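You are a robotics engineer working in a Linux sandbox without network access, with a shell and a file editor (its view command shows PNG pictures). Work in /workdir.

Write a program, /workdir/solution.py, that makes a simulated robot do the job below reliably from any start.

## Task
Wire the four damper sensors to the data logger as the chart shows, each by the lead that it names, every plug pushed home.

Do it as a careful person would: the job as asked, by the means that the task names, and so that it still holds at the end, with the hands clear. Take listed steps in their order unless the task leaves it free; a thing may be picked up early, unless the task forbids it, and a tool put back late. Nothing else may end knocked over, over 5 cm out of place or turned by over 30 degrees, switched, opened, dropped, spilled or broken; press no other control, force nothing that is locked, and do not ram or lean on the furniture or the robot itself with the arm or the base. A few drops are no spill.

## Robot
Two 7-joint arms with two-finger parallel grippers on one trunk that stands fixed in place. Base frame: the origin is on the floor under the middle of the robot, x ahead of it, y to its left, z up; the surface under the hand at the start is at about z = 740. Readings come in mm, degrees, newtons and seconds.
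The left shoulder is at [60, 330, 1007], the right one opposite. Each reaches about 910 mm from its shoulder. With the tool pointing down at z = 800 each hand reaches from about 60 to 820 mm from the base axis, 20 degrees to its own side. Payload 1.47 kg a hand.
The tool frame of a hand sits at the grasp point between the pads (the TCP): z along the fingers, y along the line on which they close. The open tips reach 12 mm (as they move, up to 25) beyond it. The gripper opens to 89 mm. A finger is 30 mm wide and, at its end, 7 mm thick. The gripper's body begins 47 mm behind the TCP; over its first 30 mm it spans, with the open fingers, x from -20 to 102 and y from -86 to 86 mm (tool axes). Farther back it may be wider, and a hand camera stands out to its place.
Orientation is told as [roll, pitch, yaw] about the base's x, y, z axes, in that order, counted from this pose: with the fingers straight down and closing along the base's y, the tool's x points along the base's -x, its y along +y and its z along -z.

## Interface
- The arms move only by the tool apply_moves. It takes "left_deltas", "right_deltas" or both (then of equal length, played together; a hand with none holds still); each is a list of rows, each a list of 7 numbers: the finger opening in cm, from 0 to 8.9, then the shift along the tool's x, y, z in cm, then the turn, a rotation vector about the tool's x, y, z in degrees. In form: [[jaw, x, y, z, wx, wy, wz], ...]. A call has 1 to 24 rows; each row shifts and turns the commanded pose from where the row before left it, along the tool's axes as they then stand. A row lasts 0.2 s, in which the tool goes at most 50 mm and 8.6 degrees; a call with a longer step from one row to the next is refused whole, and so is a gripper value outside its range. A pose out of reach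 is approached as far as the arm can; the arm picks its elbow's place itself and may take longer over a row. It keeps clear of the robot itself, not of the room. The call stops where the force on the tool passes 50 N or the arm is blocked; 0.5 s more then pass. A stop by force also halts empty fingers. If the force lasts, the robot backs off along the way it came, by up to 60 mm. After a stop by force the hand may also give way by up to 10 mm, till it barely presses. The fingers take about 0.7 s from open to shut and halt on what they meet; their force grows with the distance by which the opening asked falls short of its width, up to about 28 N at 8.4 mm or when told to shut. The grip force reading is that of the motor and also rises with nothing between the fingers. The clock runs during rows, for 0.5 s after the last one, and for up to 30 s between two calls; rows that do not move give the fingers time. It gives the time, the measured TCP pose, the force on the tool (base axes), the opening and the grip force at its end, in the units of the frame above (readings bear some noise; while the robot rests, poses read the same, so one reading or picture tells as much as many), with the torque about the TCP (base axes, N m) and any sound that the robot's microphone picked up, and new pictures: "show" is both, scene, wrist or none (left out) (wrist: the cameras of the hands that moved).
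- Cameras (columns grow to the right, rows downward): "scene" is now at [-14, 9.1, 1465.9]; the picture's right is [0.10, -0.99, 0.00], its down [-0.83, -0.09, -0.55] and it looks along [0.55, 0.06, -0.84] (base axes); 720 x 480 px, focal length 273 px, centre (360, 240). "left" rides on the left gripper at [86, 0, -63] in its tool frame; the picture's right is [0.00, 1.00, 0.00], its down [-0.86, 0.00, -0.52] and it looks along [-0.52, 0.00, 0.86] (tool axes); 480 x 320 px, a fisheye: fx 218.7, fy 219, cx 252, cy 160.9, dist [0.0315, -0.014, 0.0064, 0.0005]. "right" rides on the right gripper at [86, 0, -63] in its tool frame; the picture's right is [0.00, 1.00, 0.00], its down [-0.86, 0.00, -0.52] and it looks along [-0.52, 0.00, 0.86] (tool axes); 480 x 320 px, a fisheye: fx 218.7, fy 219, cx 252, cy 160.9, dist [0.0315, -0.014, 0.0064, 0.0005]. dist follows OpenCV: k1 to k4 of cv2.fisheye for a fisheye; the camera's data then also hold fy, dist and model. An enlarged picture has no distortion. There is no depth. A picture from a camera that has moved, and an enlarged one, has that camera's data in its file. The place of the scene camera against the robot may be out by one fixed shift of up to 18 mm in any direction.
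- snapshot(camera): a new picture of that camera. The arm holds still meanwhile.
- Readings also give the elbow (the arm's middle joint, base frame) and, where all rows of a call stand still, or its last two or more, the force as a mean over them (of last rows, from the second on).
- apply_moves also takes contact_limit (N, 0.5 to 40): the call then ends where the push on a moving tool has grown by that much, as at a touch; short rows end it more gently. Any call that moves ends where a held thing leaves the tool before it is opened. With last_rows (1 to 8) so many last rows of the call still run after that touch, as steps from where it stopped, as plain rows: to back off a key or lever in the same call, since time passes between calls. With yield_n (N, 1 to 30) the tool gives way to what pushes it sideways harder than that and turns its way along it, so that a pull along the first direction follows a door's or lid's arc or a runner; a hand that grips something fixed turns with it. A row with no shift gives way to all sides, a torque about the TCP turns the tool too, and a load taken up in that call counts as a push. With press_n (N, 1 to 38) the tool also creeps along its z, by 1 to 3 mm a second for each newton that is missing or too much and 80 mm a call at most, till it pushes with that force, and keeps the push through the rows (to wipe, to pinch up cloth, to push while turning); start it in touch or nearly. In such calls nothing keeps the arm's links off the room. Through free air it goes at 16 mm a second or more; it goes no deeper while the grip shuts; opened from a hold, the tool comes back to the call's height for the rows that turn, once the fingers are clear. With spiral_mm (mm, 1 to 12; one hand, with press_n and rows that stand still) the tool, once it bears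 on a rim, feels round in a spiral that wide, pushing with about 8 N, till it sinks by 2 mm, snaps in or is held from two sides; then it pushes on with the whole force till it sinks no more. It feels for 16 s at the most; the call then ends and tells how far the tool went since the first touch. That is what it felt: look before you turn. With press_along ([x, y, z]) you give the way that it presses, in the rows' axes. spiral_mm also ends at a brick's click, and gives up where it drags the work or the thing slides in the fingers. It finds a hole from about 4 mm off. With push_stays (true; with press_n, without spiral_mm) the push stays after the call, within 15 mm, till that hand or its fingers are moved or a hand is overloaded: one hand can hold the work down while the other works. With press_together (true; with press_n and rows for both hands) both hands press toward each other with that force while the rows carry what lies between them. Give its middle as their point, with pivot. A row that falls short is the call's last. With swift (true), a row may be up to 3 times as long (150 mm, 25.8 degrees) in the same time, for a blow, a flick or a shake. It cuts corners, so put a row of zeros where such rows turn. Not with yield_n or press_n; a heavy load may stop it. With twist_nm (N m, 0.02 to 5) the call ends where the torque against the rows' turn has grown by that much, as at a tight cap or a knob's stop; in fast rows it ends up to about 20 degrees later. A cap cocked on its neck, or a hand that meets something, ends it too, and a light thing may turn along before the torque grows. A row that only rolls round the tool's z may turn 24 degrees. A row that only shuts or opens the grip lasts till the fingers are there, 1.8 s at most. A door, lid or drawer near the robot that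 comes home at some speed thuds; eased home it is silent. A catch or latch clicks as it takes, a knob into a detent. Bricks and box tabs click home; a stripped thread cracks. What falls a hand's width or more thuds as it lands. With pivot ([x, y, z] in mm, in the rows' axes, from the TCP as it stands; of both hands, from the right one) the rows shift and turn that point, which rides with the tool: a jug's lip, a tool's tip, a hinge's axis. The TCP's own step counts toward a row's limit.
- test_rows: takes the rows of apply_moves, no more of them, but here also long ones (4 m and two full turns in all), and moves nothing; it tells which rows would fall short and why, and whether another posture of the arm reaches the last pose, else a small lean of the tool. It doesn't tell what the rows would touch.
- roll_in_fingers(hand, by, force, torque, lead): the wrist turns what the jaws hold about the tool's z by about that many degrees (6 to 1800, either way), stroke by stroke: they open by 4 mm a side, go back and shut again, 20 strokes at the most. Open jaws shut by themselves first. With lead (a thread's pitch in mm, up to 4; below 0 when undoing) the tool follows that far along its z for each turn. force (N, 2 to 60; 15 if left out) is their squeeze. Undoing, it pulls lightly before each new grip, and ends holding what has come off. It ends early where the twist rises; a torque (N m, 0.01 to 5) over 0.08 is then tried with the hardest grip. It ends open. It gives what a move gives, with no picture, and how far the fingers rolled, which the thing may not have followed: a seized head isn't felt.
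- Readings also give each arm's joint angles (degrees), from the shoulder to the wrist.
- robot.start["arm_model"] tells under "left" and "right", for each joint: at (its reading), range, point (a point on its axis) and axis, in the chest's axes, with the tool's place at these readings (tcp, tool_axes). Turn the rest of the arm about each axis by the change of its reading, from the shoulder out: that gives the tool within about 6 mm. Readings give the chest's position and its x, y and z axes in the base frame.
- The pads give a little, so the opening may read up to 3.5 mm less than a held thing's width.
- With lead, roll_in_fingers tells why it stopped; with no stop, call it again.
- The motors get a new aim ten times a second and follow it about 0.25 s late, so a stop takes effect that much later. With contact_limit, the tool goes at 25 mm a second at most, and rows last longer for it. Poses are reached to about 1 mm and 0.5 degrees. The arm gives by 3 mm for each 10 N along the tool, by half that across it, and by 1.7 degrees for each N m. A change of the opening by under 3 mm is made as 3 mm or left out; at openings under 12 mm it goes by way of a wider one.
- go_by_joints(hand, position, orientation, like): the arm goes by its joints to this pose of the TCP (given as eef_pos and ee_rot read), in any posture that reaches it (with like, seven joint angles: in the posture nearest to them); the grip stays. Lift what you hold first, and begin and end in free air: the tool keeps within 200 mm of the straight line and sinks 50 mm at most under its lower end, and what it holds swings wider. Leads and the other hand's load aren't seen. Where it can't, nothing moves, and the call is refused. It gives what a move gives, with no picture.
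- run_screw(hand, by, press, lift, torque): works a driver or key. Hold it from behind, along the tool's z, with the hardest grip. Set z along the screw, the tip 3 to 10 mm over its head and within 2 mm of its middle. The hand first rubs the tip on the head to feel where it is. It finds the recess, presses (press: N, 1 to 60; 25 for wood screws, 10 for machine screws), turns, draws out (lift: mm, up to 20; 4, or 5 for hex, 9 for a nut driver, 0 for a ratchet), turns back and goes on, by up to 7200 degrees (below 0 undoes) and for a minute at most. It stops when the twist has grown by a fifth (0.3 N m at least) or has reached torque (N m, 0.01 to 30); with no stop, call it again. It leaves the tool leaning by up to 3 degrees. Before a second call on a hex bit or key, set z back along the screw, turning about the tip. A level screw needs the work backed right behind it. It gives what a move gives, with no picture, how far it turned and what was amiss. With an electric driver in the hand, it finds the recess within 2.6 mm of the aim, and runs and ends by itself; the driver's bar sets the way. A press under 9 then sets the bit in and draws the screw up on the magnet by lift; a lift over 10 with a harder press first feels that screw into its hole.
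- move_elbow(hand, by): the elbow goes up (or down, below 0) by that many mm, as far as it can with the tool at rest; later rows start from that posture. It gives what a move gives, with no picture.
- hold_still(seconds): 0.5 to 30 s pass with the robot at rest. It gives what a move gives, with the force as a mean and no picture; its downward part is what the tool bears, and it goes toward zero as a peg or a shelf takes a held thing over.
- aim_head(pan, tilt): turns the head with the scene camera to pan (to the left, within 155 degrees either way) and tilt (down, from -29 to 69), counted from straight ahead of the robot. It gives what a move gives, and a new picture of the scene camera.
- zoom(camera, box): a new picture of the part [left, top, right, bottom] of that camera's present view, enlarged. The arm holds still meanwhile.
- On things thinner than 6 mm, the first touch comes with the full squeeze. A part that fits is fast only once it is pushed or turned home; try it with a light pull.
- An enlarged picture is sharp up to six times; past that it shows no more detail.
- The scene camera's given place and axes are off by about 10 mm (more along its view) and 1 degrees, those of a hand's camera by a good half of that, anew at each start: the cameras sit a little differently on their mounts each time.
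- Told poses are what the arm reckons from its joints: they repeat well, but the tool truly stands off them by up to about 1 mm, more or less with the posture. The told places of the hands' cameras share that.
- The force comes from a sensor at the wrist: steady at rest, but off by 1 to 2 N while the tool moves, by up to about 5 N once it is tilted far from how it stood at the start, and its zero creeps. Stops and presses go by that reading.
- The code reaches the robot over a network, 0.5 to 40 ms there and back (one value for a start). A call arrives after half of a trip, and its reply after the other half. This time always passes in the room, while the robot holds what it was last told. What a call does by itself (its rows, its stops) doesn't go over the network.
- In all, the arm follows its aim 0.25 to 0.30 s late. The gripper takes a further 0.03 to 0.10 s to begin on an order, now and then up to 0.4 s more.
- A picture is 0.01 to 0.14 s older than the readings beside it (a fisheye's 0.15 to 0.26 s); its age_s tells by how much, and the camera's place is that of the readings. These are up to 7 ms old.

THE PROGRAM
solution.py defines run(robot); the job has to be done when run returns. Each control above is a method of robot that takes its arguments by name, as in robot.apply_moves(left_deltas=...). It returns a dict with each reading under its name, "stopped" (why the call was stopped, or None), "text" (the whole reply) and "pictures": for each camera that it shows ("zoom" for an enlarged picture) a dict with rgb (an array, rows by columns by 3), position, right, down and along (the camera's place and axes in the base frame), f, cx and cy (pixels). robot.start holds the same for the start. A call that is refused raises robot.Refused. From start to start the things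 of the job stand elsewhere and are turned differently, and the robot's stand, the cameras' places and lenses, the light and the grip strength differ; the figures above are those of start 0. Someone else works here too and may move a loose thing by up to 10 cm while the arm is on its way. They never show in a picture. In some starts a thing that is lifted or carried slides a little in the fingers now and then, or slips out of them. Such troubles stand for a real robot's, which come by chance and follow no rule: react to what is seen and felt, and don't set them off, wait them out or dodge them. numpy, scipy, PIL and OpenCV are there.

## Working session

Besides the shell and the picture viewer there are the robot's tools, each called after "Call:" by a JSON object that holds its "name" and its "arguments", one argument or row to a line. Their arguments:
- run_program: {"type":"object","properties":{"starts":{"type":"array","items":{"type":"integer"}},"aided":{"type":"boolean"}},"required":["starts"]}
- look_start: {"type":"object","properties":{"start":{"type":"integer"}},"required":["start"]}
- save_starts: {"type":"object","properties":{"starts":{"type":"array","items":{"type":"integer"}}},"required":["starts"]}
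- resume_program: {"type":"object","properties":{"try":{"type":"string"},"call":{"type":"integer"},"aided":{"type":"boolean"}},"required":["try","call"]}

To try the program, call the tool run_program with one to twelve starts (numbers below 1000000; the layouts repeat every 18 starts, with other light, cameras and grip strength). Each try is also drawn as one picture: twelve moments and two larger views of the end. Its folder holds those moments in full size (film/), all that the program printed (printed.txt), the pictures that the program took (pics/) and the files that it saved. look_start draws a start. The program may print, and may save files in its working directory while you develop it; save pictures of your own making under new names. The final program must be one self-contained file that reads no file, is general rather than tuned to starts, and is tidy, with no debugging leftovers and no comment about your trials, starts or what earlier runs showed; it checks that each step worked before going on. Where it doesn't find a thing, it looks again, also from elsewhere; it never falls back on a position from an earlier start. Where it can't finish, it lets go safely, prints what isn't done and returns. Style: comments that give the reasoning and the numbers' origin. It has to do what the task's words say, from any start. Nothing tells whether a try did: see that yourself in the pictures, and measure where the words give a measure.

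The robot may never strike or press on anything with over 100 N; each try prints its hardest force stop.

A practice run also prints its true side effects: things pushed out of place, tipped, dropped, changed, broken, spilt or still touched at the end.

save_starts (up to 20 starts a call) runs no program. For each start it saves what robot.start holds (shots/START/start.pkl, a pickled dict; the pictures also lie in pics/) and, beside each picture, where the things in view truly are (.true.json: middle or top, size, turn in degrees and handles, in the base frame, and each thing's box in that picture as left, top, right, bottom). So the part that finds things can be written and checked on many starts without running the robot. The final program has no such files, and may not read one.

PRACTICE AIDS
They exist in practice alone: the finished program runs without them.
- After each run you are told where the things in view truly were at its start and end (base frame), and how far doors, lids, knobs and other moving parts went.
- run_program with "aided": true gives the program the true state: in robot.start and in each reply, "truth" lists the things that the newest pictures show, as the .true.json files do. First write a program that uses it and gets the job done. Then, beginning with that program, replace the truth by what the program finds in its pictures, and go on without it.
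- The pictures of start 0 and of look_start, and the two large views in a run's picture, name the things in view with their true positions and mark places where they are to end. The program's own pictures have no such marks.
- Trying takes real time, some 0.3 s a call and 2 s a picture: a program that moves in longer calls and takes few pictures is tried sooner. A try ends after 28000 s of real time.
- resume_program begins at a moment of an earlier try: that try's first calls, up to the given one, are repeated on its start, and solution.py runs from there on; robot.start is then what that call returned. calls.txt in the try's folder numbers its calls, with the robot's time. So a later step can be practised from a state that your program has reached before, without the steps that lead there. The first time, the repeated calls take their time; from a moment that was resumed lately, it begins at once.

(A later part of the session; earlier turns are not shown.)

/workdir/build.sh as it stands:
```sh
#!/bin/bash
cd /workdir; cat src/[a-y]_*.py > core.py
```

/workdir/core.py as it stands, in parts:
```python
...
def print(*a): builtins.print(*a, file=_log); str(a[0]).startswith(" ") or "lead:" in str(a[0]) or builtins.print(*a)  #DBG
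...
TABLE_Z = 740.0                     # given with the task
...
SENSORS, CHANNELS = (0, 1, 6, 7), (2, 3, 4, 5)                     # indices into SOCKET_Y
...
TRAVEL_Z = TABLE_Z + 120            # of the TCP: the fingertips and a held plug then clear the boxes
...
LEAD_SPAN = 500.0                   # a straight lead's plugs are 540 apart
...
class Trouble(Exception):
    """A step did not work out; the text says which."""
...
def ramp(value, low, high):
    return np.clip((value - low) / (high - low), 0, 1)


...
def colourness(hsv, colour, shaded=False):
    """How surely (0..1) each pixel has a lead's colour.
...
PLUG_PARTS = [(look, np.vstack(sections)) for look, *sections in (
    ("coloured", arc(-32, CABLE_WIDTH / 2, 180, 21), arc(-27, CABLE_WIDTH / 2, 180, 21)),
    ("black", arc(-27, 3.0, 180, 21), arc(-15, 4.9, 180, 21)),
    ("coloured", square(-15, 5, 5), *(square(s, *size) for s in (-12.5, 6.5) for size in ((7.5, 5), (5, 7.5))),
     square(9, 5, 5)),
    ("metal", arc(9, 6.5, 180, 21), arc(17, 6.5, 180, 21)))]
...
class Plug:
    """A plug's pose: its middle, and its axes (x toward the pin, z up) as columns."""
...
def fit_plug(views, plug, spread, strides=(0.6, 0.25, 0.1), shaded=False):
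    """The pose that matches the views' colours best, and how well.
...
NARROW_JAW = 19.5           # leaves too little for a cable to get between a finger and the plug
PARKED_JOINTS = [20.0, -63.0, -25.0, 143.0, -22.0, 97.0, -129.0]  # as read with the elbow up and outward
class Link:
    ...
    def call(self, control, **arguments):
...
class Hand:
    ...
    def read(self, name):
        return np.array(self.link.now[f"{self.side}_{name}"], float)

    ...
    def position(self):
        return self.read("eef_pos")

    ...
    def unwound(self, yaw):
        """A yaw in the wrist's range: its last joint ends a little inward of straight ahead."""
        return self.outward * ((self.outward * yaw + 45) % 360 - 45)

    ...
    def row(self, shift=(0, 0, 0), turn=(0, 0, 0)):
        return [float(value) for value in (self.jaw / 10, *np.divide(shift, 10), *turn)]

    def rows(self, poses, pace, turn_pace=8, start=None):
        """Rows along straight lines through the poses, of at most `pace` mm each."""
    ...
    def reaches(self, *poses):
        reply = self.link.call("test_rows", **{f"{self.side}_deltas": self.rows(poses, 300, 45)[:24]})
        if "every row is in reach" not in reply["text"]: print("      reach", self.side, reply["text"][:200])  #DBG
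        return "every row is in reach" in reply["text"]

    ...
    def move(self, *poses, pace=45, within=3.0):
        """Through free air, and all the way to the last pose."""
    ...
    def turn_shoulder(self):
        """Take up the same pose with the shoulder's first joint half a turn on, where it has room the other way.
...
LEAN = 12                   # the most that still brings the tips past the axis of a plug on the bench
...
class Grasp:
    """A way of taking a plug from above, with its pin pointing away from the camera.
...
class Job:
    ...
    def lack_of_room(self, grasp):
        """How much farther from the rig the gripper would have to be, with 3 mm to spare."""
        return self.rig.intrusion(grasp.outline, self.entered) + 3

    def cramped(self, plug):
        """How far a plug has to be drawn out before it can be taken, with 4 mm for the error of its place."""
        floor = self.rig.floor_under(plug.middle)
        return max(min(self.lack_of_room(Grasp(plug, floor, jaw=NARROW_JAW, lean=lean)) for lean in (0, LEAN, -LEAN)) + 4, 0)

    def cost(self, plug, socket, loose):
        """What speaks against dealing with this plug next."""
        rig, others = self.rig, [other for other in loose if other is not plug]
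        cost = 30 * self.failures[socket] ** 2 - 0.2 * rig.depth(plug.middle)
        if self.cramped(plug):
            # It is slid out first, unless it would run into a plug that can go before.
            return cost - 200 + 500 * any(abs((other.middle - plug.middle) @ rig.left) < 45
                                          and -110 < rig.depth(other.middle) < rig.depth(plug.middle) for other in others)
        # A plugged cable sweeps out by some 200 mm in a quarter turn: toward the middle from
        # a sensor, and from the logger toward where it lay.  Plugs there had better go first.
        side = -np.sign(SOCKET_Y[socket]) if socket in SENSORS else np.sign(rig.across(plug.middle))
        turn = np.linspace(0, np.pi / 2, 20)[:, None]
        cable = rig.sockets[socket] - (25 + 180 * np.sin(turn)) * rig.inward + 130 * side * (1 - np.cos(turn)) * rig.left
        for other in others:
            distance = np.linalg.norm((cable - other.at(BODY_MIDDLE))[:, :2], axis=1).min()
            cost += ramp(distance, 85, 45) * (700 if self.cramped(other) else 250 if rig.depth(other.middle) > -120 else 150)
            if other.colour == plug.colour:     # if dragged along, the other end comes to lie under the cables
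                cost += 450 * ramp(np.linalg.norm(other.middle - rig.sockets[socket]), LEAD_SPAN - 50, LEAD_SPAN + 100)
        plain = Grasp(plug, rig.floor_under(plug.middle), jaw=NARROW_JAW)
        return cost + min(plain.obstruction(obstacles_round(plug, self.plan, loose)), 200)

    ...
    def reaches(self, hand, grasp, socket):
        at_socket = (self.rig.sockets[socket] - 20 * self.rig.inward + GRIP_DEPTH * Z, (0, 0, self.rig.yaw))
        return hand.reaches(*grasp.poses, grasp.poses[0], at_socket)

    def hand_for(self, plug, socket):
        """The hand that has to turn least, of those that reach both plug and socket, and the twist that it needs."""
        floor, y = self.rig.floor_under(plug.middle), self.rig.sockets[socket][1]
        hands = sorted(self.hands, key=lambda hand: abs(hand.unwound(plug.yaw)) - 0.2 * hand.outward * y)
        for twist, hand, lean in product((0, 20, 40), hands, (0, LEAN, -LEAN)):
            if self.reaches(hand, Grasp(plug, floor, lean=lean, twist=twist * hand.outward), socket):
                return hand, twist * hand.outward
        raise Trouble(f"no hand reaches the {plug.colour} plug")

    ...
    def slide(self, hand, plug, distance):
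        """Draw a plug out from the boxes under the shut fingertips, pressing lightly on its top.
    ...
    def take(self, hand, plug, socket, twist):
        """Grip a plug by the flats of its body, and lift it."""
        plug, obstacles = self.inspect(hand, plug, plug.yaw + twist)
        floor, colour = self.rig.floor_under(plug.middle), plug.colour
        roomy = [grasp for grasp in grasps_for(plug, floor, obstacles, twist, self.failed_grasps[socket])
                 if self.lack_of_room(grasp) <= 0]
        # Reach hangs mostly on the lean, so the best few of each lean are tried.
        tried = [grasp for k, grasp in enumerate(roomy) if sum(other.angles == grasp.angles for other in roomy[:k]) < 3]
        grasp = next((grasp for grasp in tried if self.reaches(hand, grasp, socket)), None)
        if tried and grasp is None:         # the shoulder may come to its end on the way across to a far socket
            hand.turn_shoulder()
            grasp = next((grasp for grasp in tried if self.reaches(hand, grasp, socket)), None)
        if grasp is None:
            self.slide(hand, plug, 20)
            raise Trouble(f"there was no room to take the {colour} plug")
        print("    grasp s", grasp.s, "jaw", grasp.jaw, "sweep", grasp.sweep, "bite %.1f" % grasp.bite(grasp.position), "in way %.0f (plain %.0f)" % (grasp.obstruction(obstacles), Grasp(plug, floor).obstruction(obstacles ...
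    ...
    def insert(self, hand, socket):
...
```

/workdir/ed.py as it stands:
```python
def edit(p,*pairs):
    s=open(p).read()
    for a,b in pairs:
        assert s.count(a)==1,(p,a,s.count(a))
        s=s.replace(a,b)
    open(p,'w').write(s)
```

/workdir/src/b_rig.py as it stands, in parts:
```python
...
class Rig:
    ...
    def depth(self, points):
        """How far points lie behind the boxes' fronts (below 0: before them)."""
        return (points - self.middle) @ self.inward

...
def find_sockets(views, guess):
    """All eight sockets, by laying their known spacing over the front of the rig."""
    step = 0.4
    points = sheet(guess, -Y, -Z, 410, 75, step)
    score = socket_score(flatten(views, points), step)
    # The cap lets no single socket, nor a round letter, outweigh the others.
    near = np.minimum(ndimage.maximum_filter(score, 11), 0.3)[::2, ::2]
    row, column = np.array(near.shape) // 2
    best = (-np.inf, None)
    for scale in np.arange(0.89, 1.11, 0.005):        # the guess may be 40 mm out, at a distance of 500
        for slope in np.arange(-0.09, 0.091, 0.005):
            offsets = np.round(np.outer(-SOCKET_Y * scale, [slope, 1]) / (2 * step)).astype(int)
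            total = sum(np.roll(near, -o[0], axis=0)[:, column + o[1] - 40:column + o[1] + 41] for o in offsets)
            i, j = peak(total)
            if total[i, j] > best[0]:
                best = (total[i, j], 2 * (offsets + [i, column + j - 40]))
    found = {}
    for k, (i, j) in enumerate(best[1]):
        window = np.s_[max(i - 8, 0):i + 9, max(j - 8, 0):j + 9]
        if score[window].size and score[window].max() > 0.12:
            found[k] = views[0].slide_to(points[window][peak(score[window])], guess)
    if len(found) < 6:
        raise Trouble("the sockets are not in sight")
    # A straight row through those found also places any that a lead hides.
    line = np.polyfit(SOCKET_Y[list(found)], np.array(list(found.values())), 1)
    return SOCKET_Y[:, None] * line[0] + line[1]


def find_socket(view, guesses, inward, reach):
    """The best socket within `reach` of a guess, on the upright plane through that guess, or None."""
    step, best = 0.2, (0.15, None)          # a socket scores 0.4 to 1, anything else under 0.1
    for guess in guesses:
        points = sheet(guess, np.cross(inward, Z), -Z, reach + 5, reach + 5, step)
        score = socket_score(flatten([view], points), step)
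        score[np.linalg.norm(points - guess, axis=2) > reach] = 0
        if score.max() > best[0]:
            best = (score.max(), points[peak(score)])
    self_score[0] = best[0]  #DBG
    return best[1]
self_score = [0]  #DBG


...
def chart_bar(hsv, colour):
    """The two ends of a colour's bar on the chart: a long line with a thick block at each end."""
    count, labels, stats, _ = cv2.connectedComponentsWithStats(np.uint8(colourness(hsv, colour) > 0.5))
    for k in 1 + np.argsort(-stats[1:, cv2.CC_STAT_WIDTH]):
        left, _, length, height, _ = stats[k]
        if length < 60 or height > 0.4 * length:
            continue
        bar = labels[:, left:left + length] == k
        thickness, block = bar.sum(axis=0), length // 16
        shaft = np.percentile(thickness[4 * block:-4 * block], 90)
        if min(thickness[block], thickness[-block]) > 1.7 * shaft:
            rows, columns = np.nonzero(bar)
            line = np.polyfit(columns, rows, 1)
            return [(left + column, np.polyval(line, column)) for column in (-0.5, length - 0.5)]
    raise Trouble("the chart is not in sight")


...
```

```bash
cd /workdir; sed -n 260,540p src/f_job.py
```

```text
        grasp = next((grasp for grasp in tried if self.reaches(hand, grasp, socket)), None)
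        if tried and grasp is None:         # the shoulder may come to its end on the way across to a far socket
            hand.turn_shoulder()
            grasp = next((grasp for grasp in tried if self.reaches(hand, grasp, socket)), None)
        if grasp is None:
            self.slide(hand, plug, 20)
            raise Trouble(f"there was no room to take the {colour} plug")
        print("    grasp s", grasp.s, "jaw", grasp.jaw, "sweep", grasp.sweep, "bite %.1f" % grasp.bite(grasp.position), "in way %.0f (plain %.0f)" % (grasp.obstruction(obstacles), Grasp(plug, floor).obstruction(obstacles)), "lack %.0f" % self.lack_of_room(grasp), np.round(grasp.angles))  #DBG
        self.failed_grasps[socket].append(grasp.kind)
        hand.grasp, hand.jaw, down = grasp, grasp.jaw, grasp.axes[:, 2]
        above, *path = grasp.poses
        hand.move(above, (path[0][0] - 26 * down, grasp.angles), within=1.5)
        # Cables give way to 6 N; the bench and another plug do not.
        if hand.feel(*path, limit=6):
            print("    met something", hand.read("contact_force"), (hand.position - grasp.position).round(1))  #DBG
            hand.shift(-1 * down)
        off = (hand.position - grasp.position) @ grasp.axes
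        if grasp.bite(hand.position) < -2 or np.abs(off[:2]).max() > 3:
            raise Trouble(f"something lies in the way of the {colour} plug")
        width = hand.grip(0.0)
        print("    gripped", width, "bite %.1f" % grasp.bite(hand.position), hand.read("finger_force"))  #DBG
        # Across its bevels the body is 17.7 wide; a cable pinched as well would make it 19.3.
        if not BODY_WIDTH - 1.6 < width < BODY_WIDTH + 3:
            hand.grip(grasp.jaw)
            raise Trouble(f"the {colour} plug is not gripped cleanly")
        # The fingers have drawn the plug to their middle and squared it.
        hand.load = Plug(colour, np.array([grasp.s, 0, TIP - grasp.bite(hand.position)]), tool_axes(0, 0, 0))
        if np.linalg.norm(plug.at(PIN_TIP) - self.rig.sockets[socket]) < PIN_LENGTH + 5:    # it sticks in the socket
            hand.move((hand.position - 25 * self.rig.inward, grasp.angles), pace=5)
        hand.move((hand.position - 30 * down, grasp.angles),
                  (np.append(hand.position[:2], floor + TRAVEL_Z - TABLE_Z) - 25 * down * [1, 1, 0], grasp.angles), pace=25)
        if self.measure_load(hand)[1] > 0.2:
            raise Trouble(f"another lead has come along with the {colour} plug")
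        self.failed_grasps[socket].pop()

    # ---- plugging it in

    def measure_load(self, hand):
        """Find the held plug in the fingers; gives the picture and the share of the plug that other leads hide."""
        plug, view = hand.plug, hand.look(hand.position + hand.axes @ [-10, 0, GRIP_DEPTH], 36)
        plug, match = fit_plug([view], plug, (5, 0.5, 3, 1, 10, 1), shaded=True)
        covered = Outline(view, plug, 6).covered(plug)
        if not hand.holding or match < 0:
            self.note("held %.2f" % match, plug)  #DBG
            raise Trouble(f"the {plug.colour} plug has slipped")
        hand.plug = fit_edges(view, plug)
        self.note("held %.2f cov %.2f %s (%.1f)" % (match, covered, hand.load.middle.round(1), plug.pitch), hand.plug)  #DBG
        return view, covered

    def levelling(self, hand):
        """The tool's orientation that holds the plug level and square to the boxes."""
        pitch = -Plug(None, None, tool_axes(0, 0, 0) @ hand.load.axes).pitch
        pitch *= abs(pitch) > 2.5           # less is within the error of measuring, and does no harm
        # The fingers must clear the box up to its top, and still hold 10 mm of the body.
        gap = PIN_TIP - PIN_LENGTH - hand.load.middle[0] - FINGER_HALF_WIDTH
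        possible = np.clip(pitch, -25, np.degrees(np.arctan2(gap - 1.5, BOX_TOP - SOCKET_Z)))
        if not 0 < gap < 22 or abs(pitch - possible) > 5:       # the socket's mouth sets 5 degrees right
            raise Trouble(f"the {hand.load.colour} plug has shifted too far in the fingers")
        return 0, possible, self.rig.yaw

    def insert(self, hand, socket):
        inward, hole, colour = self.rig.inward, self.rig.sockets[socket], hand.load.colour
        place, angles = hand.for_tip(hole - 40 * inward, self.levelling(hand))
        hand.move((np.append(place[:2], TRAVEL_Z), angles), pace=30)
        print("    carried", hand.read("contact_force"), hand.read("gripper_width"))  #DBG
        for _ in range(4):
            if not hand.holding:
                raise Trouble(f"the {colour} plug has slipped out")
            # With the pin on the box 8 mm under the socket, the camera sees both,
            # in one plane: their offset is then free of the camera's errors.
            angles, under = self.levelling(hand), hole - 8 * Z
            hand.move(hand.for_tip(under - 25 * inward, angles), hand.for_tip(under - 11 * inward, angles), pace=25)
            touched = hand.feel(hand.for_tip(under + 15 * inward, angles))
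            hand.play([hand.row()])
            view, _ = self.measure_load(hand)
            tip = hand.plug.at(PIN_TIP)
            mouth = find_socket(view, [view.slide_to(hole, tip, inward)], inward, 9) if touched else None
            print("    touched", touched, hand.read("contact_force"), "tip", (tip - hole).round(1), "mouth", None if mouth is None else (mouth - hole).round(1), "%.2f" % self_score[0])  #DBG
            hand.shift(-4 * inward)
            if not touched:
                continue
            if mouth is None:               # hidden by a lead: the spiral will have to find it
                mouth = view.slide_to(hole, tip, inward)
            self.mouths[socket] = hand, mouth
            hand.move(hand.for_tip(mouth + BORE_OFFSET - 4 * inward, self.levelling(hand)), pace=10, within=0.8)
            hand.tare()
            level, snapped = hand.angles, False
            for again in range(3):
                if again and self.depth_in(hand, socket) < 2:       # the pin bears on the rim
                    reply = hand.play([hand.row()], press_n=9, spiral_mm=6, press_along=(inward @ hand.axes).tolist())
                    print("    spiral %.1f" % self.depth_in(hand, socket), (hand.plug.at(PIN_TIP) - mouth).round(1), hand.angles)  #DBG
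                    snapped = "snap" in str(reply.get("heard"))
                snapped = self.push(hand, socket, level) or snapped
                if self.depth_in(hand, socket) > HOLDING_DEPTH:
                    break
            if self.judge(hand, socket, snapped):
                return
            hand.shift(-10 * inward)
        raise Trouble(f"the {colour} plug does not find its socket")

    def depth_in(self, hand, socket):
        return (hand.plug.at(PIN_TIP) - self.mouths[socket][1]) @ self.rig.inward

    def push(self, hand, socket, level, from_behind=False):
        """Push straight on in steps; tells whether the plug snapped in.

        The arm gives by 0.5 mm and 0.07 degrees for each N, so its aim has to
        run well ahead of it, and is steered by what is measured.  The pin meets
        a rising force, snaps in 1 or 2 mm before the end and then goes no farther.
        """
        # On the body's flats the fingers slip at 30 to 40 N; the robot stops at 50 N.
        stride, most = (2, 45) if from_behind else (3, 36)
        inward, start, aim, aim_axes = self.rig.inward, hand.position, hand.position, hand.axes
        depth, snapped = self.depth_in(hand, socket), False
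        step = (stride + max(-depth, 0)) * inward
        for _ in range(24):
            turn = Rotation.from_matrix(hand.axes.T @ tool_axes(*level))
            reply = hand.play([hand.row(step @ aim_axes, turn.as_rotvec(degrees=True))])
            aim, aim_axes = aim + step, aim_axes @ turn.as_matrix()
            before, depth, force = depth, self.depth_in(hand, socket), hand.force
            thrust = -force @ inward
            halted = depth - before < 0.7 and thrust > 20 and snapped
            missed = depth < 1.2 and thrust > 9
            snapped = snapped or "snap" in str(reply.get("heard"))
            print("      push %.1f" % depth, force.round(1), (hand.plug.at(PIN_TIP) - self.mouths[socket][1])[1:].round(1), "%.1f" % hand.angles[1], reply.get("heard") or "", reply["stopped"] or "")  #DBG
            # Travel far past the pin's length means that the fingers slip along the plug.
            if reply["stopped"] or halted or missed or thrust > most or depth > PIN_LENGTH + 3:
                break
            # Giving way to the side force keeps the pin from jamming, but a plug that is pushed from
            # behind would buckle, so the hand then keeps to its line.  Under load the arm also sags.
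            aside = start - hand.position if from_behind else force * [0.15, 0.15, 0.25]
            step = aside + (stride - aside @ inward) * inward + 0.15 * stride * (thrust > 5) * Z
        if not reply["stopped"]:            # the load comes off, or the arm would spring on when the fingers open
            rest = hand.position + 0.5 * inward, hand.angles
            hand.play(hand.rows([rest], 8, start=(aim, tool_angles(aim_axes))) + [hand.row()])
        return snapped

    def judge(self, hand, socket, snapped):
        """Note how far in the held plug is, by the camera, as it may have slipped; tells whether it is in."""
        if self.depth_in(hand, socket) > HOLDING_DEPTH:
            self.entered.add(socket)
        self.measure_load(hand)
        depth = self.depth_in(hand, socket)
        print("    judged %.1f" % depth, "snap", snapped, hand.read("contact_force"))  #DBG
        if depth < HOLDING_DEPTH:
            self.entered.discard(socket)
            return False
        self.entered.add(socket)
        if depth > PIN_LENGTH - (2 if snapped else 0.7):
            self.home[socket] = self.rig.seated(hand.load.colour, socket)
        return True

    def press_home(self, hand, plug, socket):
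        """Push a plug that is well in its socket from behind its body, where the fingers cannot slip."""
        angles = (0, 0, self.rig.yaw)
        place = plug.at(-16 - FINGER_HALF_WIDTH) + GRIP_DEPTH * Z       # the fingers then close on the boot
        hand.move((np.append(place[:2], TRAVEL_Z), angles), (place + 25 * Z, angles), within=1)
        hand.tare()
        hand.feel((place, angles), limit=6)
        width = hand.grip(0.0)
        print("    boot", width, (hand.position - place).round(1), hand.read("contact_force"))  #DBG
        if width < CABLE_WIDTH:
            raise Trouble(f"the {plug.colour} plug is not gripped")
        hand.plug = plug
        self.push(hand, socket, angles, from_behind=True)
        hand.grip(WIDE_JAW)

    def inspect_socket(self, hand, socket):
        """The plug in a socket, and how deep it is in: 0 if it hangs askew."""
        rig, mouth = self.rig, self.mouths[socket][1]
        plug, _ = self.inspect(hand, rig.seated(self.colour_of[socket], socket), rig.yaw)
        if plug.axes[:, 0] @ rig.inward < np.cos(np.radians(8)):
            return plug, 0
        # The socket tells its height and direction more exactly than the two views do.
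        plug = Plug(plug.colour, hand.camera.slide_to(plug.middle, mouth + BORE_OFFSET), turned(0, 0, rig.yaw))
        print("    sticks by %.1f" % ((plug.at(PIN_TIP) - mouth) @ rig.inward))  #DBG
        return plug, (plug.at(PIN_TIP) - mouth) @ rig.inward

    def reseat(self, socket):
        """A plug is in its socket, but not home: press it, or take it out and begin anew if it hangs or sticks."""
        hand = self.mouths[socket][0]
        try:
            plug, depth = self.inspect_socket(hand, socket)
            if depth > HOLDING_DEPTH - 2 and self.failures[socket] % 3 < 2:
                self.press_home(hand, plug, socket)
                # A pin stops at 6 mm or less, or else it snaps in all the way.
                if self.inspect_socket(hand, socket)[1] < PIN_LENGTH - 3:
                    raise Trouble(f"the {plug.colour} plug does not go home")
                self.home[socket] = None
                return
        finally:
            self.let_go(hand, socket)
        self.entered.discard(socket)
        self.connect(plug, socket)

    def lay_down(self, hand):
        """Put the held plug on a clear bit of bench near where it was taken, so that its cable falls as it lay."""
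        rig, points, colour = self.rig, self.plan.points, hand.load.colour
        others = np.max([mask for other, mask in self.plan.masks.items() if other != colour], axis=0)
        room = cv2.distanceTransform(1 - others, cv2.DIST_L2, 5) * self.plan.step
        # The plugged cables come to lie before the logger, so a place to its side is better.
        fit = (np.minimum(room, 35) - 0.25 * np.linalg.norm(points - hand.grasp.centre, axis=2)
               + 0.3 * np.minimum(np.abs(rig.across(points)), SOCKET_Y[1]))
        barred = (np.abs(rig.depth(points) + 155) > 65) | (points[..., 0] < LEAST_X)
        for socket in self.entered:
            barred |= (self.colour_of[socket] == colour) & (np.linalg.norm(points - rig.sockets[socket], axis=2) > LEAD_SPAN - 50)
        place, angles = points[peak(fit - 1000 * barred)] + GRIP_DEPTH * Z, (0, 0, hand.grasp.angles[2])
        print("    laying at", place.round(), "from", hand.grasp.centre.round())  #DBG
        back = hand.position - max(self.rig.depth(hand.position) + 60, 0) * self.rig.inward
        hand.move((back, hand.angles), (np.append(back[:2], max(back[2], TRAVEL_Z)), hand.angles),
                  (np.append(place[:2], TRAVEL_Z), angles), (place + 30 * Z, angles), pace=30)
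        hand.feel((place, angles))

    def let_go(self, hand, socket=None):
        """Leave a held plug in its socket or on the bench, and park the hand."""
        if hand.jaw == 0:
            try:                            # after a slip the fingers may still hold the boot or the cable
                if hand.read("gripper_width") > 1 and socket not in self.entered:
                    self.lay_down(hand)
            finally:
                hand.grip(WIDE_JAW)
        hand.park()

    def connect(self, plug, socket):
        hand, twist = self.hand_for(plug, socket)
        try:
            self.take(hand, plug, socket, twist)
            self.insert(hand, socket)
        finally:
            self.let_go(hand, socket)

    def next_step(self):
        """After a new look at the bench: the plug to deal with (None if it is in) and its socket, or None."""
        loose = self.survey()
        print("  t", self.link.now["time_s"], "entered", sorted(self.entered), "home", sorted(self.home))  #DBG
        if self.link.now["time_s"] > 1100: return None  #DBG
        for socket in sorted(self.entered - set(self.home)):
            if self.failures[socket] < MOST_FAILURES:
                return None, socket
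        if len(self.entered) < len(SOCKET_Y):
            return self.choose(loose) or self.choose(self.search())
        return None

    def wire(self):
        """One step at a time, each after a new look, as the leads move each other."""
        for _ in range(MOST_FAILURES * len(SOCKET_Y)):
            socket = None
            try:
                for hand in self.hands:
                    hand.park()
                step = self.next_step()
                if step is None:
                    return
                plug, socket = step
                print("  step", plug and plug.colour, socket, "cramped" if plug and self.cramped(plug) else "")  #DBG
                if plug is None:
                    self.reseat(socket)
                elif self.cramped(plug):
                    self.make_room(plug)
                else:
                    self.connect(plug, socket)
            except SETBACKS as trouble:
                import traceback; isinstance(trouble, Trouble) or traceback.print_exc()  #DBG
                print("trying again:", trouble)
                self.failures[socket] += 1
                if self.failures[None] >= MOST_FAILURES:
                    raise Trouble("the bench could not be looked over")


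def run(robot):
    job = Job(robot)
    try:
        job.prepare()
        job.wire()
    except SETBACKS as trouble:
        print("stopped:", trouble)
    for socket in range(len(SOCKET_Y)):
        if socket not in job.home:
            print(f"not done: socket {socket + 1} from the left has no plug pushed home")
    if len(job.home) == len(SOCKET_Y):
        print("all four leads are plugged in and pushed home")
```

```bash
cd /workdir; cat ed.py; cat names.py | head -40; grep -v '#DBG' core.py | awk 'length > 120 {print NR": "length": "$0}'
```

```text
def edit(p,*pairs):
    s=open(p).read()
    for a,b in pairs:
        assert s.count(a)==1,(p,a,s.count(a))
        s=s.replace(a,b)
    open(p,'w').write(s)
import ast,builtins,sys
t=ast.parse(open(sys.argv[1]).read())
defined=set(dir(builtins)); attrs=set()
for n in ast.walk(t):
    if isinstance(n,(ast.FunctionDef,ast.ClassDef)): defined.add(n.name); attrs.add(n.name)
    if isinstance(n,ast.Name) and isinstance(n.ctx,ast.Store): defined.add(n.id)
    if isinstance(n,ast.arg): defined.add(n.arg)
    if isinstance(n,ast.alias): defined.add(n.asname or n.name)
    if isinstance(n,ast.ExceptHandler) and n.name: defined.add(n.name)
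    if isinstance(n,ast.Attribute) and isinstance(n.ctx,ast.Store): attrs.add(n.attr)
used={n.id for n in ast.walk(t) if isinstance(n,ast.Name) and isinstance(n.ctx,ast.Load)}
ua={n.attr for n in ast.walk(t) if isinstance(n,ast.Attribute) and isinstance(n.ctx,ast.Load)}
print('undefined',used-defined)
print('unknown attrs',{n.attr for n in ast.walk(t) if isinstance(n,ast.Attribute) and isinstance(n.value,ast.Name) and n.value.id in('self','hand','rig','plug','grasp','view','plan')}-attrs)
top=[n.name for n in ast.walk(t) if isinstance(n,(ast.FunctionDef,ast.ClassDef))]+[x.id for n in t.body if isinstance(n,ast.Assign) for x in ast.walk(n.targets[0]) if isinstance(x,ast.Name)]
print('unused',[n for n in top if n not in used|ua and not n.startswith('__')])
422: 122:                   ((-27, 3, 0), (-15, 4.9, 0), 7), ((-15, 5, 5), (-12.5, 5, 7.5), 3), ((-15, 5, -5), (-12.5, 7.5, -5), 3),
423: 128:                   ((-12.5, 7.5, 5), (6.5, 7.5, 5), 7), ((-12.5, 5, 7.5), (6.5, 5, 7.5), 7), ((6.5, 5, 7.5), (6.5, 7.5, 5), 4)))]
477: 122:         self.gains = [gain * (1 - self.foreign) for gain in (2 * coloured - 1, black - 0.5 - coloured / 2, -coloured / 2)]
484: 122:         for look, points in sorted(PLUG_PARTS, key=lambda part: -abs(min(max(eye, part[1][0, 0]), part[1][-1, 0]) - eye)):
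738: 123:                 rows.append(self.row(way / count @ before, Rotation.from_matrix(before.T @ after).as_rotvec(degrees=True)))
803: 123:             self.link.call("go_by_joints", hand=self.side, position=place.tolist(), orientation=angles, like=PARKED_JOINTS)
988: 121:             print(f"{colour} lead: sensor {SENSORS.index(sensor) + 1} from the left to CH {CHANNELS.index(channel) + 1}")
1067: 125:         return max(min(self.lack_of_room(Grasp(plug, floor, jaw=NARROW_JAW, lean=lean)) for lean in (0, LEAN, -LEAN)) + 4, 0)
1076: 122:                                           and -110 < rig.depth(other.middle) < rig.depth(plug.middle) for other in others)
1081: 121:         cable = rig.sockets[socket] - (25 + 180 * np.sin(turn)) * rig.inward + 130 * side * (1 - np.cos(turn)) * rig.left
1084: 125:             cost += ramp(distance, 85, 45) * (700 if self.cramped(other) else 250 if rig.depth(other.middle) > -120 else 150)
1140: 123:         plug, match = fit_plug(views, Plug(plug.colour, views[1].eye + reach[1] * rays[1], plug.axes), (2, 2, 2, 8, 10, 4))
1161: 122:         hand.move((np.append(place[:2], TRAVEL_Z), angles), (flat + 42 * Z, angles))     # still over any plug in a socket
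1217: 124:                   (np.append(hand.position[:2], floor + TRAVEL_Z - TABLE_Z) - 25 * down * [1, 1, 0], grasp.angles), pace=25)
1383: 130:             barred |= (self.colour_of[socket] == colour) & (np.linalg.norm(points - rig.sockets[socket], axis=2) > LEAD_SPAN - 50)
```

```bash
cd /workdir; cp -r src src_024; cat > /tmp/e1.py <<'EOF'
import sys; sys.path.insert(0,'/workdir')
from ed import edit
edit('src/b_rig.py',
("""    self_score[0] = best[0]  #DBG
    return best[1]
self_score = [0]  #DBG
""","""    self_score[0] = best[0]  #DBG
    return best[1]
self_score = [0]  #DBG
"""))
edit('src/c_plug.py',
("""                  ((-27, 3, 0), (-15, 4.9, 0), 7), ((-15, 5, 5), (-12.5, 5, 7.5), 3), ((-15, 5, -5), (-12.5, 7.5, -5), 3),
                  ((-12.5, 7.5, 5), (6.5, 7.5, 5), 7), ((-12.5, 5, 7.5), (6.5, 5, 7.5), 7), ((6.5, 5, 7.5), (6.5, 7.5, 5), 4)))]
""","""                  ((-27, 3, 0), (-15, 4.9, 0), 7), ((-15, 5, 5), (-12.5, 5, 7.5), 3),
                  ((-15, 5, -5), (-12.5, 7.5, -5), 3), ((-12.5, 7.5, 5), (6.5, 7.5, 5), 7),
                  ((-12.5, 5, 7.5), (6.5, 5, 7.5), 7), ((6.5, 5, 7.5), (6.5, 7.5, 5), 4)))]
"""),
("""        self.gains = [gain * (1 - self.foreign) for gain in (2 * coloured - 1, black - 0.5 - coloured / 2, -coloured / 2)]
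""","""        gains = 2 * coloured - 1, black - 0.5 - coloured / 2, -coloured / 2        # of a pixel, for each look
        self.gains = [gain * (1 - self.foreign) for gain in gains]
"""),
("""        for look, points in sorted(PLUG_PARTS, key=lambda part: -abs(min(max(eye, part[1][0, 0]), part[1][-1, 0]) - eye)):
""","""        far_first = sorted(PLUG_PARTS, key=lambda part: -max(part[1][0, 0] - eye, eye - part[1][-1, 0], 0))
        for look, points in far_first:
"""))
edit('src/d_hand.py',
("""                rows.append(self.row(way / count @ before, Rotation.from_matrix(before.T @ after).as_rotvec(degrees=True)))
""","""                twist = Rotation.from_matrix(before.T @ after).as_rotvec(degrees=True)
                rows.append(self.row(way / count @ before, twist))
"""),
("""            self.link.call("go_by_joints", hand=self.side, position=place.tolist(), orientation=angles, like=PARKED_JOINTS)
""","""            self.link.call("go_by_joints", hand=self.side, position=place.tolist(), orientation=angles,
                           like=PARKED_JOINTS)
"""))
edit('src/f_job.py',
("""            print(f"{colour} lead: sensor {SENSORS.index(sensor) + 1} from the left to CH {CHANNELS.index(channel) + 1}")
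""","""            print(f"{colour} lead: sockets {sensor + 1} (sensor) and {channel + 1} (logger), counted from the left")
"""),
("""        return max(min(self.lack_of_room(Grasp(plug, floor, jaw=NARROW_JAW, lean=lean)) for lean in (0, LEAN, -LEAN)) + 4, 0)
""","""        lack = min(self.lack_of_room(Grasp(plug, floor, jaw=NARROW_JAW, lean=lean)) for lean in (0, LEAN, -LEAN))
        return max(lack + 4, 0)
"""),
('''        """What speaks against dealing with this plug next."""
''','''        """What speaks against dealing with this plug next, on the scale of the obstacles' weights."""
'''),
("""            return cost - 200 + 500 * any(abs((other.middle - plug.middle) @ rig.left) < 45
                                          and -110 < rig.depth(other.middle) < rig.depth(plug.middle) for other in others)
""","""            in_line = [other for other in others if abs((other.middle - plug.middle) @ rig.left) < 45]
            return cost - 200 + 500 * any(-110 < rig.depth(other.middle) < rig.depth(plug.middle) for other in in_line)
"""),
("""        cable = rig.sockets[socket] - (25 + 180 * np.sin(turn)) * rig.inward + 130 * side * (1 - np.cos(turn)) * rig.left
""","""        cable = (rig.sockets[socket] - (25 + 180 * np.sin(turn)) * rig.inward
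                 + 130 * side * (1 - np.cos(turn)) * rig.left)
"""),
("""            cost += ramp(distance, 85, 45) * (700 if self.cramped(other) else 250 if rig.depth(other.middle) > -120 else 150)
""","""            # The nearer to the boxes a plug lies, the harder it is to get from under a cable.
            harm = 700 if self.cramped(other) else 250 if rig.depth(other.middle) > -120 else 150
            cost += harm * ramp(distance, 85, 45)
"""),
("""        plug, match = fit_plug(views, Plug(plug.colour, views[1].eye + reach[1] * rays[1], plug.axes), (2, 2, 2, 8, 10, 4))
""","""        crossing = views[1].eye + reach[1] * rays[1]
        plug, match = fit_plug(views, Plug(plug.colour, crossing, plug.axes), (2, 2, 2, 8, 10, 4))
"""),
("""        hand.move((np.append(place[:2], TRAVEL_Z), angles), (flat + 42 * Z, angles))     # still over any plug in a socket
""","""        # At 42 mm over a lying plug the tips are still over any plug in a socket.
        hand.move((np.append(place[:2], TRAVEL_Z), angles), (flat + 42 * Z, angles))
"""),
("""        hand.move((hand.position - 30 * down, grasp.angles),
                  (np.append(hand.position[:2], floor + TRAVEL_Z - TABLE_Z) - 25 * down * [1, 1, 0], grasp.angles), pace=25)
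""","""        lifted = np.append((hand.position - 25 * down)[:2], floor + TRAVEL_Z - TABLE_Z)
        hand.move((hand.position - 30 * down, grasp.angles), (lifted, grasp.angles), pace=25)
"""),
("""        for socket in self.entered:
            barred |= (self.colour_of[socket] == colour) & (np.linalg.norm(points - rig.sockets[socket], axis=2) > LEAD_SPAN - 50)
""","""        for socket in self.entered:
            if self.colour_of[socket] == colour:        # the lead's other end is in, and must not be pulled on
                barred |= np.linalg.norm(points - rig.sockets[socket], axis=2) > LEAD_SPAN - 50
"""),
("""abs(pitch - possible) > 5:       # the socket's mouth sets 5 degrees right""",
 """abs(pitch - possible) > 5:       # 5 degrees are under 1 mm along the pin"""),
("""        if tried and grasp is None:         # the shoulder may come to its end on the way across to a far socket
            hand.turn_shoulder()
            grasp = next((grasp for grasp in tried if self.reaches(hand, grasp, socket)), None)
        if grasp is None:
            self.slide(hand, plug, 20)
            raise Trouble(f"there was no room to take the {colour} plug")
""","""        if grasp is None:                   # the shoulder may come to its end on the way across to a far socket
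            hand.turn_shoulder()
            grasp = next((grasp for grasp in tried if self.reaches(hand, grasp, socket)), None)
        if grasp is None:
            raise Trouble(f"the {hand.side} hand does not reach both the {colour} plug and its socket")
"""),
("""        # Reach hangs mostly on the lean, so the best few of each lean are tried.
""","""        if not roomy:
            self.slide(hand, plug, 20)
            raise Trouble(f"there was no room to take the {colour} plug")
        # Reach hangs mostly on the lean, so the best few of each lean are tried.
"""),
("""        hands = sorted(self.hands, key=lambda hand: abs(hand.unwound(plug.yaw)) - 0.2 * hand.outward * y)
""","""        # After three failures the other hand gets its turn, as it comes from another side.
        hands = sorted(self.hands, key=lambda hand: abs(hand.unwound(plug.yaw)) - 0.2 * hand.outward * y,
                       reverse=bool(self.failures[socket] // 3 % 2))
"""),
)
EOF
python3 /tmp/e1.py && ./build.sh && grep -v '#DBG' core.py > final.py && awk 'length > 120 {print NR": "length": "$0}' final.py; python3 names.py final.py; python3 -m pyflakes final.py 2>&1 | head; python3 -m pycodestyle --max-line-length=120 final.py 2>&1 | head; sed -n 1,25p final.py; grep -n -i -E 'truth|start[0-9 ]|trial|earlier|debug|DBG|log' final.py
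```

```text
undefined set()
unknown attrs {'setter', 'LOOKS'}
unused ['run']
python3.13: No module named pyflakes
python3.13: No module named pycodestyle
"""Wire the four damper sensors to the data logger as the chart shows.

The scene camera finds the sockets, reads the chart and keeps track of the
plugs.  The plugs are then taken one at a time: a hand camera measures the
plug, the hand takes it from above by its square body, feels for the front of
the box with the pin, lines the pin up with the socket in one picture and
pushes it straight home.  Lengths are in mm, angles in degrees, forces in N,
and places are in the base frame unless a comment says otherwise.
"""
from collections import Counter, defaultdict
from itertools import product

import cv2
import numpy as np
from scipy import ndimage
from scipy.optimize import least_squares, linear_sum_assignment, minimize
from scipy.spatial.transform import Rotation

X, Y, Z = np.eye(3)
TABLE_Z = 740.0                     # given with the task

# The rig is one bolted unit with its sockets in a row that faces the robot.
# Its sizes were measured in camera pictures and by touch.
SOCKET_Y = np.array([330, 230, 93, 31, -31, -93, -230, -330])      # from the logger's middle
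SENSORS, CHANNELS = (0, 1, 6, 7), (2, 3, 4, 5)                     # indices into SOCKET_Y
1:"""Wire the four damper sensors to the data logger as the chart shows.
24:SOCKET_Y = np.array([330, 230, 93, 31, -31, -93, -230, -330])      # from the logger's middle
32:BENCH_SIDE = 600                    # from the logger's middle to each end of the bench
179:    The navy logger has the blue lead's hue, but its saturation and chroma add
181:    is as dull as the logger, so where it is `shaded` such a blue counts by 0.6.
202:    grey = np.log(cv2.GaussianBlur(flat.mean(axis=2), (0, 0), 0.2 / step) + 0.03)
262:def find_logger(view):
263:    """The rough middle of the logger's front: it is the largest navy patch over the bench."""
266:    navy = cv2.morphologyEx(np.uint8((np.abs(hue - 222) < 20) & (saturation > 0.4)), cv2.MORPH_OPEN, disc(9))
269:        raise Trouble("the logger is not in sight")
318:    ground = cv2.morphologyEx(grey, cv2.MORPH_CLOSE, disc(stroke))
343:    letters = cv2.morphologyEx(np.uint8(~np.isin(labels, edge)), cv2.MORPH_OPEN, disc(3))
505:        initial_simplex=start + stride * np.vstack([np.zeros(6), np.eye(6)]), xatol=0.02, fatol=2e-4, maxfev=most))
550:        best = min((descend(cost, start, blur / 6, 400) for start in starts), key=lambda result: result.fun)
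572:        whole = cv2.morphologyEx(mask, cv2.MORPH_CLOSE, disc(7 / self.step))
614:        cv2.morphologyEx(np.uint8(value < level), cv2.MORPH_OPEN, disc(5)))
735:        rows, (position, angles) = [], start or (self.position, self.angles)
986:        guess = find_logger(self.overview(np.array([540, 0, SOCKET_Z]), 540))
993:            print(f"{colour} lead: sockets {sensor + 1} (sensor) and {channel + 1} (logger), counted from the left")
1084:        # a sensor, and from the logger toward where it lay.  Plugs there had better go first.
1326:            aside = start - hand.position if from_behind else force * [0.15, 0.15, 0.25]
1393:        # The plugged cables come to lie before the logger, so a place to its side is better.
```

```bash
cd /workdir; cat > /tmp/lint.py <<'EOF'
import ast,sys,re
src=open(sys.argv[1]).read(); t=ast.parse(src); L=src.split('\n')
for f in ast.walk(t):
    if isinstance(f,ast.FunctionDef):
        st={n.id for n in ast.walk(f) if isinstance(n,ast.Name) and isinstance(n.ctx,ast.Store)}|{a.arg for a in f.args.args}
        ld={n.id for n in ast.walk(f) if isinstance(n,ast.Name) and isinstance(n.ctx,ast.Load)}
        u=st-ld-{'_','self'}
        if u: print(f.name,'unused',u)
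for n in t.body:
    if isinstance(n,(ast.FunctionDef,ast.ClassDef)):
        i=n.lineno-2; b=0
        while L[i]=='' : b+=1;i-=1
        if b!=2 and not L[i].startswith('# ---'): print('blank',n.name,b)
print('triple blank',[i for i in range(len(L)-2) if L[i]==L[i+1]==L[i+2]==''])
print('trailing',[i for i,l in enumerate(L) if l!=l.rstrip()])
EOF
python3 /tmp/lint.py final.py; wc final.py; grep -n -B3 -A3 '^# ------' final.py | head -70
```

```text
find_sockets unused {'row'}
chart_bar unused {'count'}
triple blank []
trailing []
 1469  9799 77401 final.py
81-    return np.clip((value - low) / (high - low), 0, 1)
82-
83-
84:# ------------------------------------------------------------------ pictures
85-
86-class View:
87-    """A picture and its camera, whose told place is corrected by `fix`.
--
215-    return np.unravel_index(np.argmax(score), score.shape)
216-
217-
218:# ------------------------------------------------------- the rig and the chart
219-
220-class Rig:
221-    """Where the rig stands, from its first and last socket."""
--
395-    return wiring
396-
397-
398:# --------------------------------------------------------------------- plugs
399-
400-def arc(s, radius, half_angle, count):
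401-    """Points on a circle round a plug's axis, to both sides of its top."""
--
628-    return np.array(corners)
629-
630-
631:# --------------------------------------------------------------------- hands
632-
633-TIP = 25.0                  # the fingertips reach this far past the TCP at the openings used here
634-FINGER_HALF_WIDTH, FINGER_THICKNESS = 15.0, 7.0                   # given with the task
--
843-    return np.array(points + [(102, y, TIP - 72) for y in (-30, 30)])   # the camera's bracket
844-
845-
846:# -------------------------------------------------------------------- grasps
847-
848-GRIP_DEPTH = TIP - 6        # of a plug's axis in the tool: the tips then end 1.5 mm over the bench
849-GRIP_S = -7.0               # along the plug; when it is home, the fingers stand 9 mm off the box
--
948-    return [grasp for _, grasp in sorted(options, key=lambda option: option[0])]
949-
950-
951:# ------------------------------------------------------------------- the job
952-
953-class Job:
954-    def __init__(self, robot):
```

```bash
cd /workdir; cat > /tmp/e2.py <<'EOF'
import sys; sys.path.insert(0,'/workdir')
from ed import edit
edit('src/b_rig.py',
("    row, column = np.array(near.shape) // 2\n","    column = near.shape[1] // 2\n"),
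("    count, labels, stats, _ = cv2.connectedComponentsWithStats(np.uint8(colourness(hsv, colour) > 0.5))\n",
 "    _, labels, stats, _ = cv2.connectedComponentsWithStats(np.uint8(colourness(hsv, colour) > 0.5))\n"))
EOF
python3 /tmp/e2.py && ./build.sh && grep -v '#DBG' core.py > final.py && python3 /tmp/lint.py final.py && python3 names.py final.py && cp final.py solution.py && python3 -c "import solution; print('ok')"; md5sum solution.py
```

```text
triple blank []
trailing []
undefined set()
unknown attrs {'setter', 'LOOKS'}
unused ['run']
ok
1011eb04a74228138e6e8c138273461e  solution.py
```

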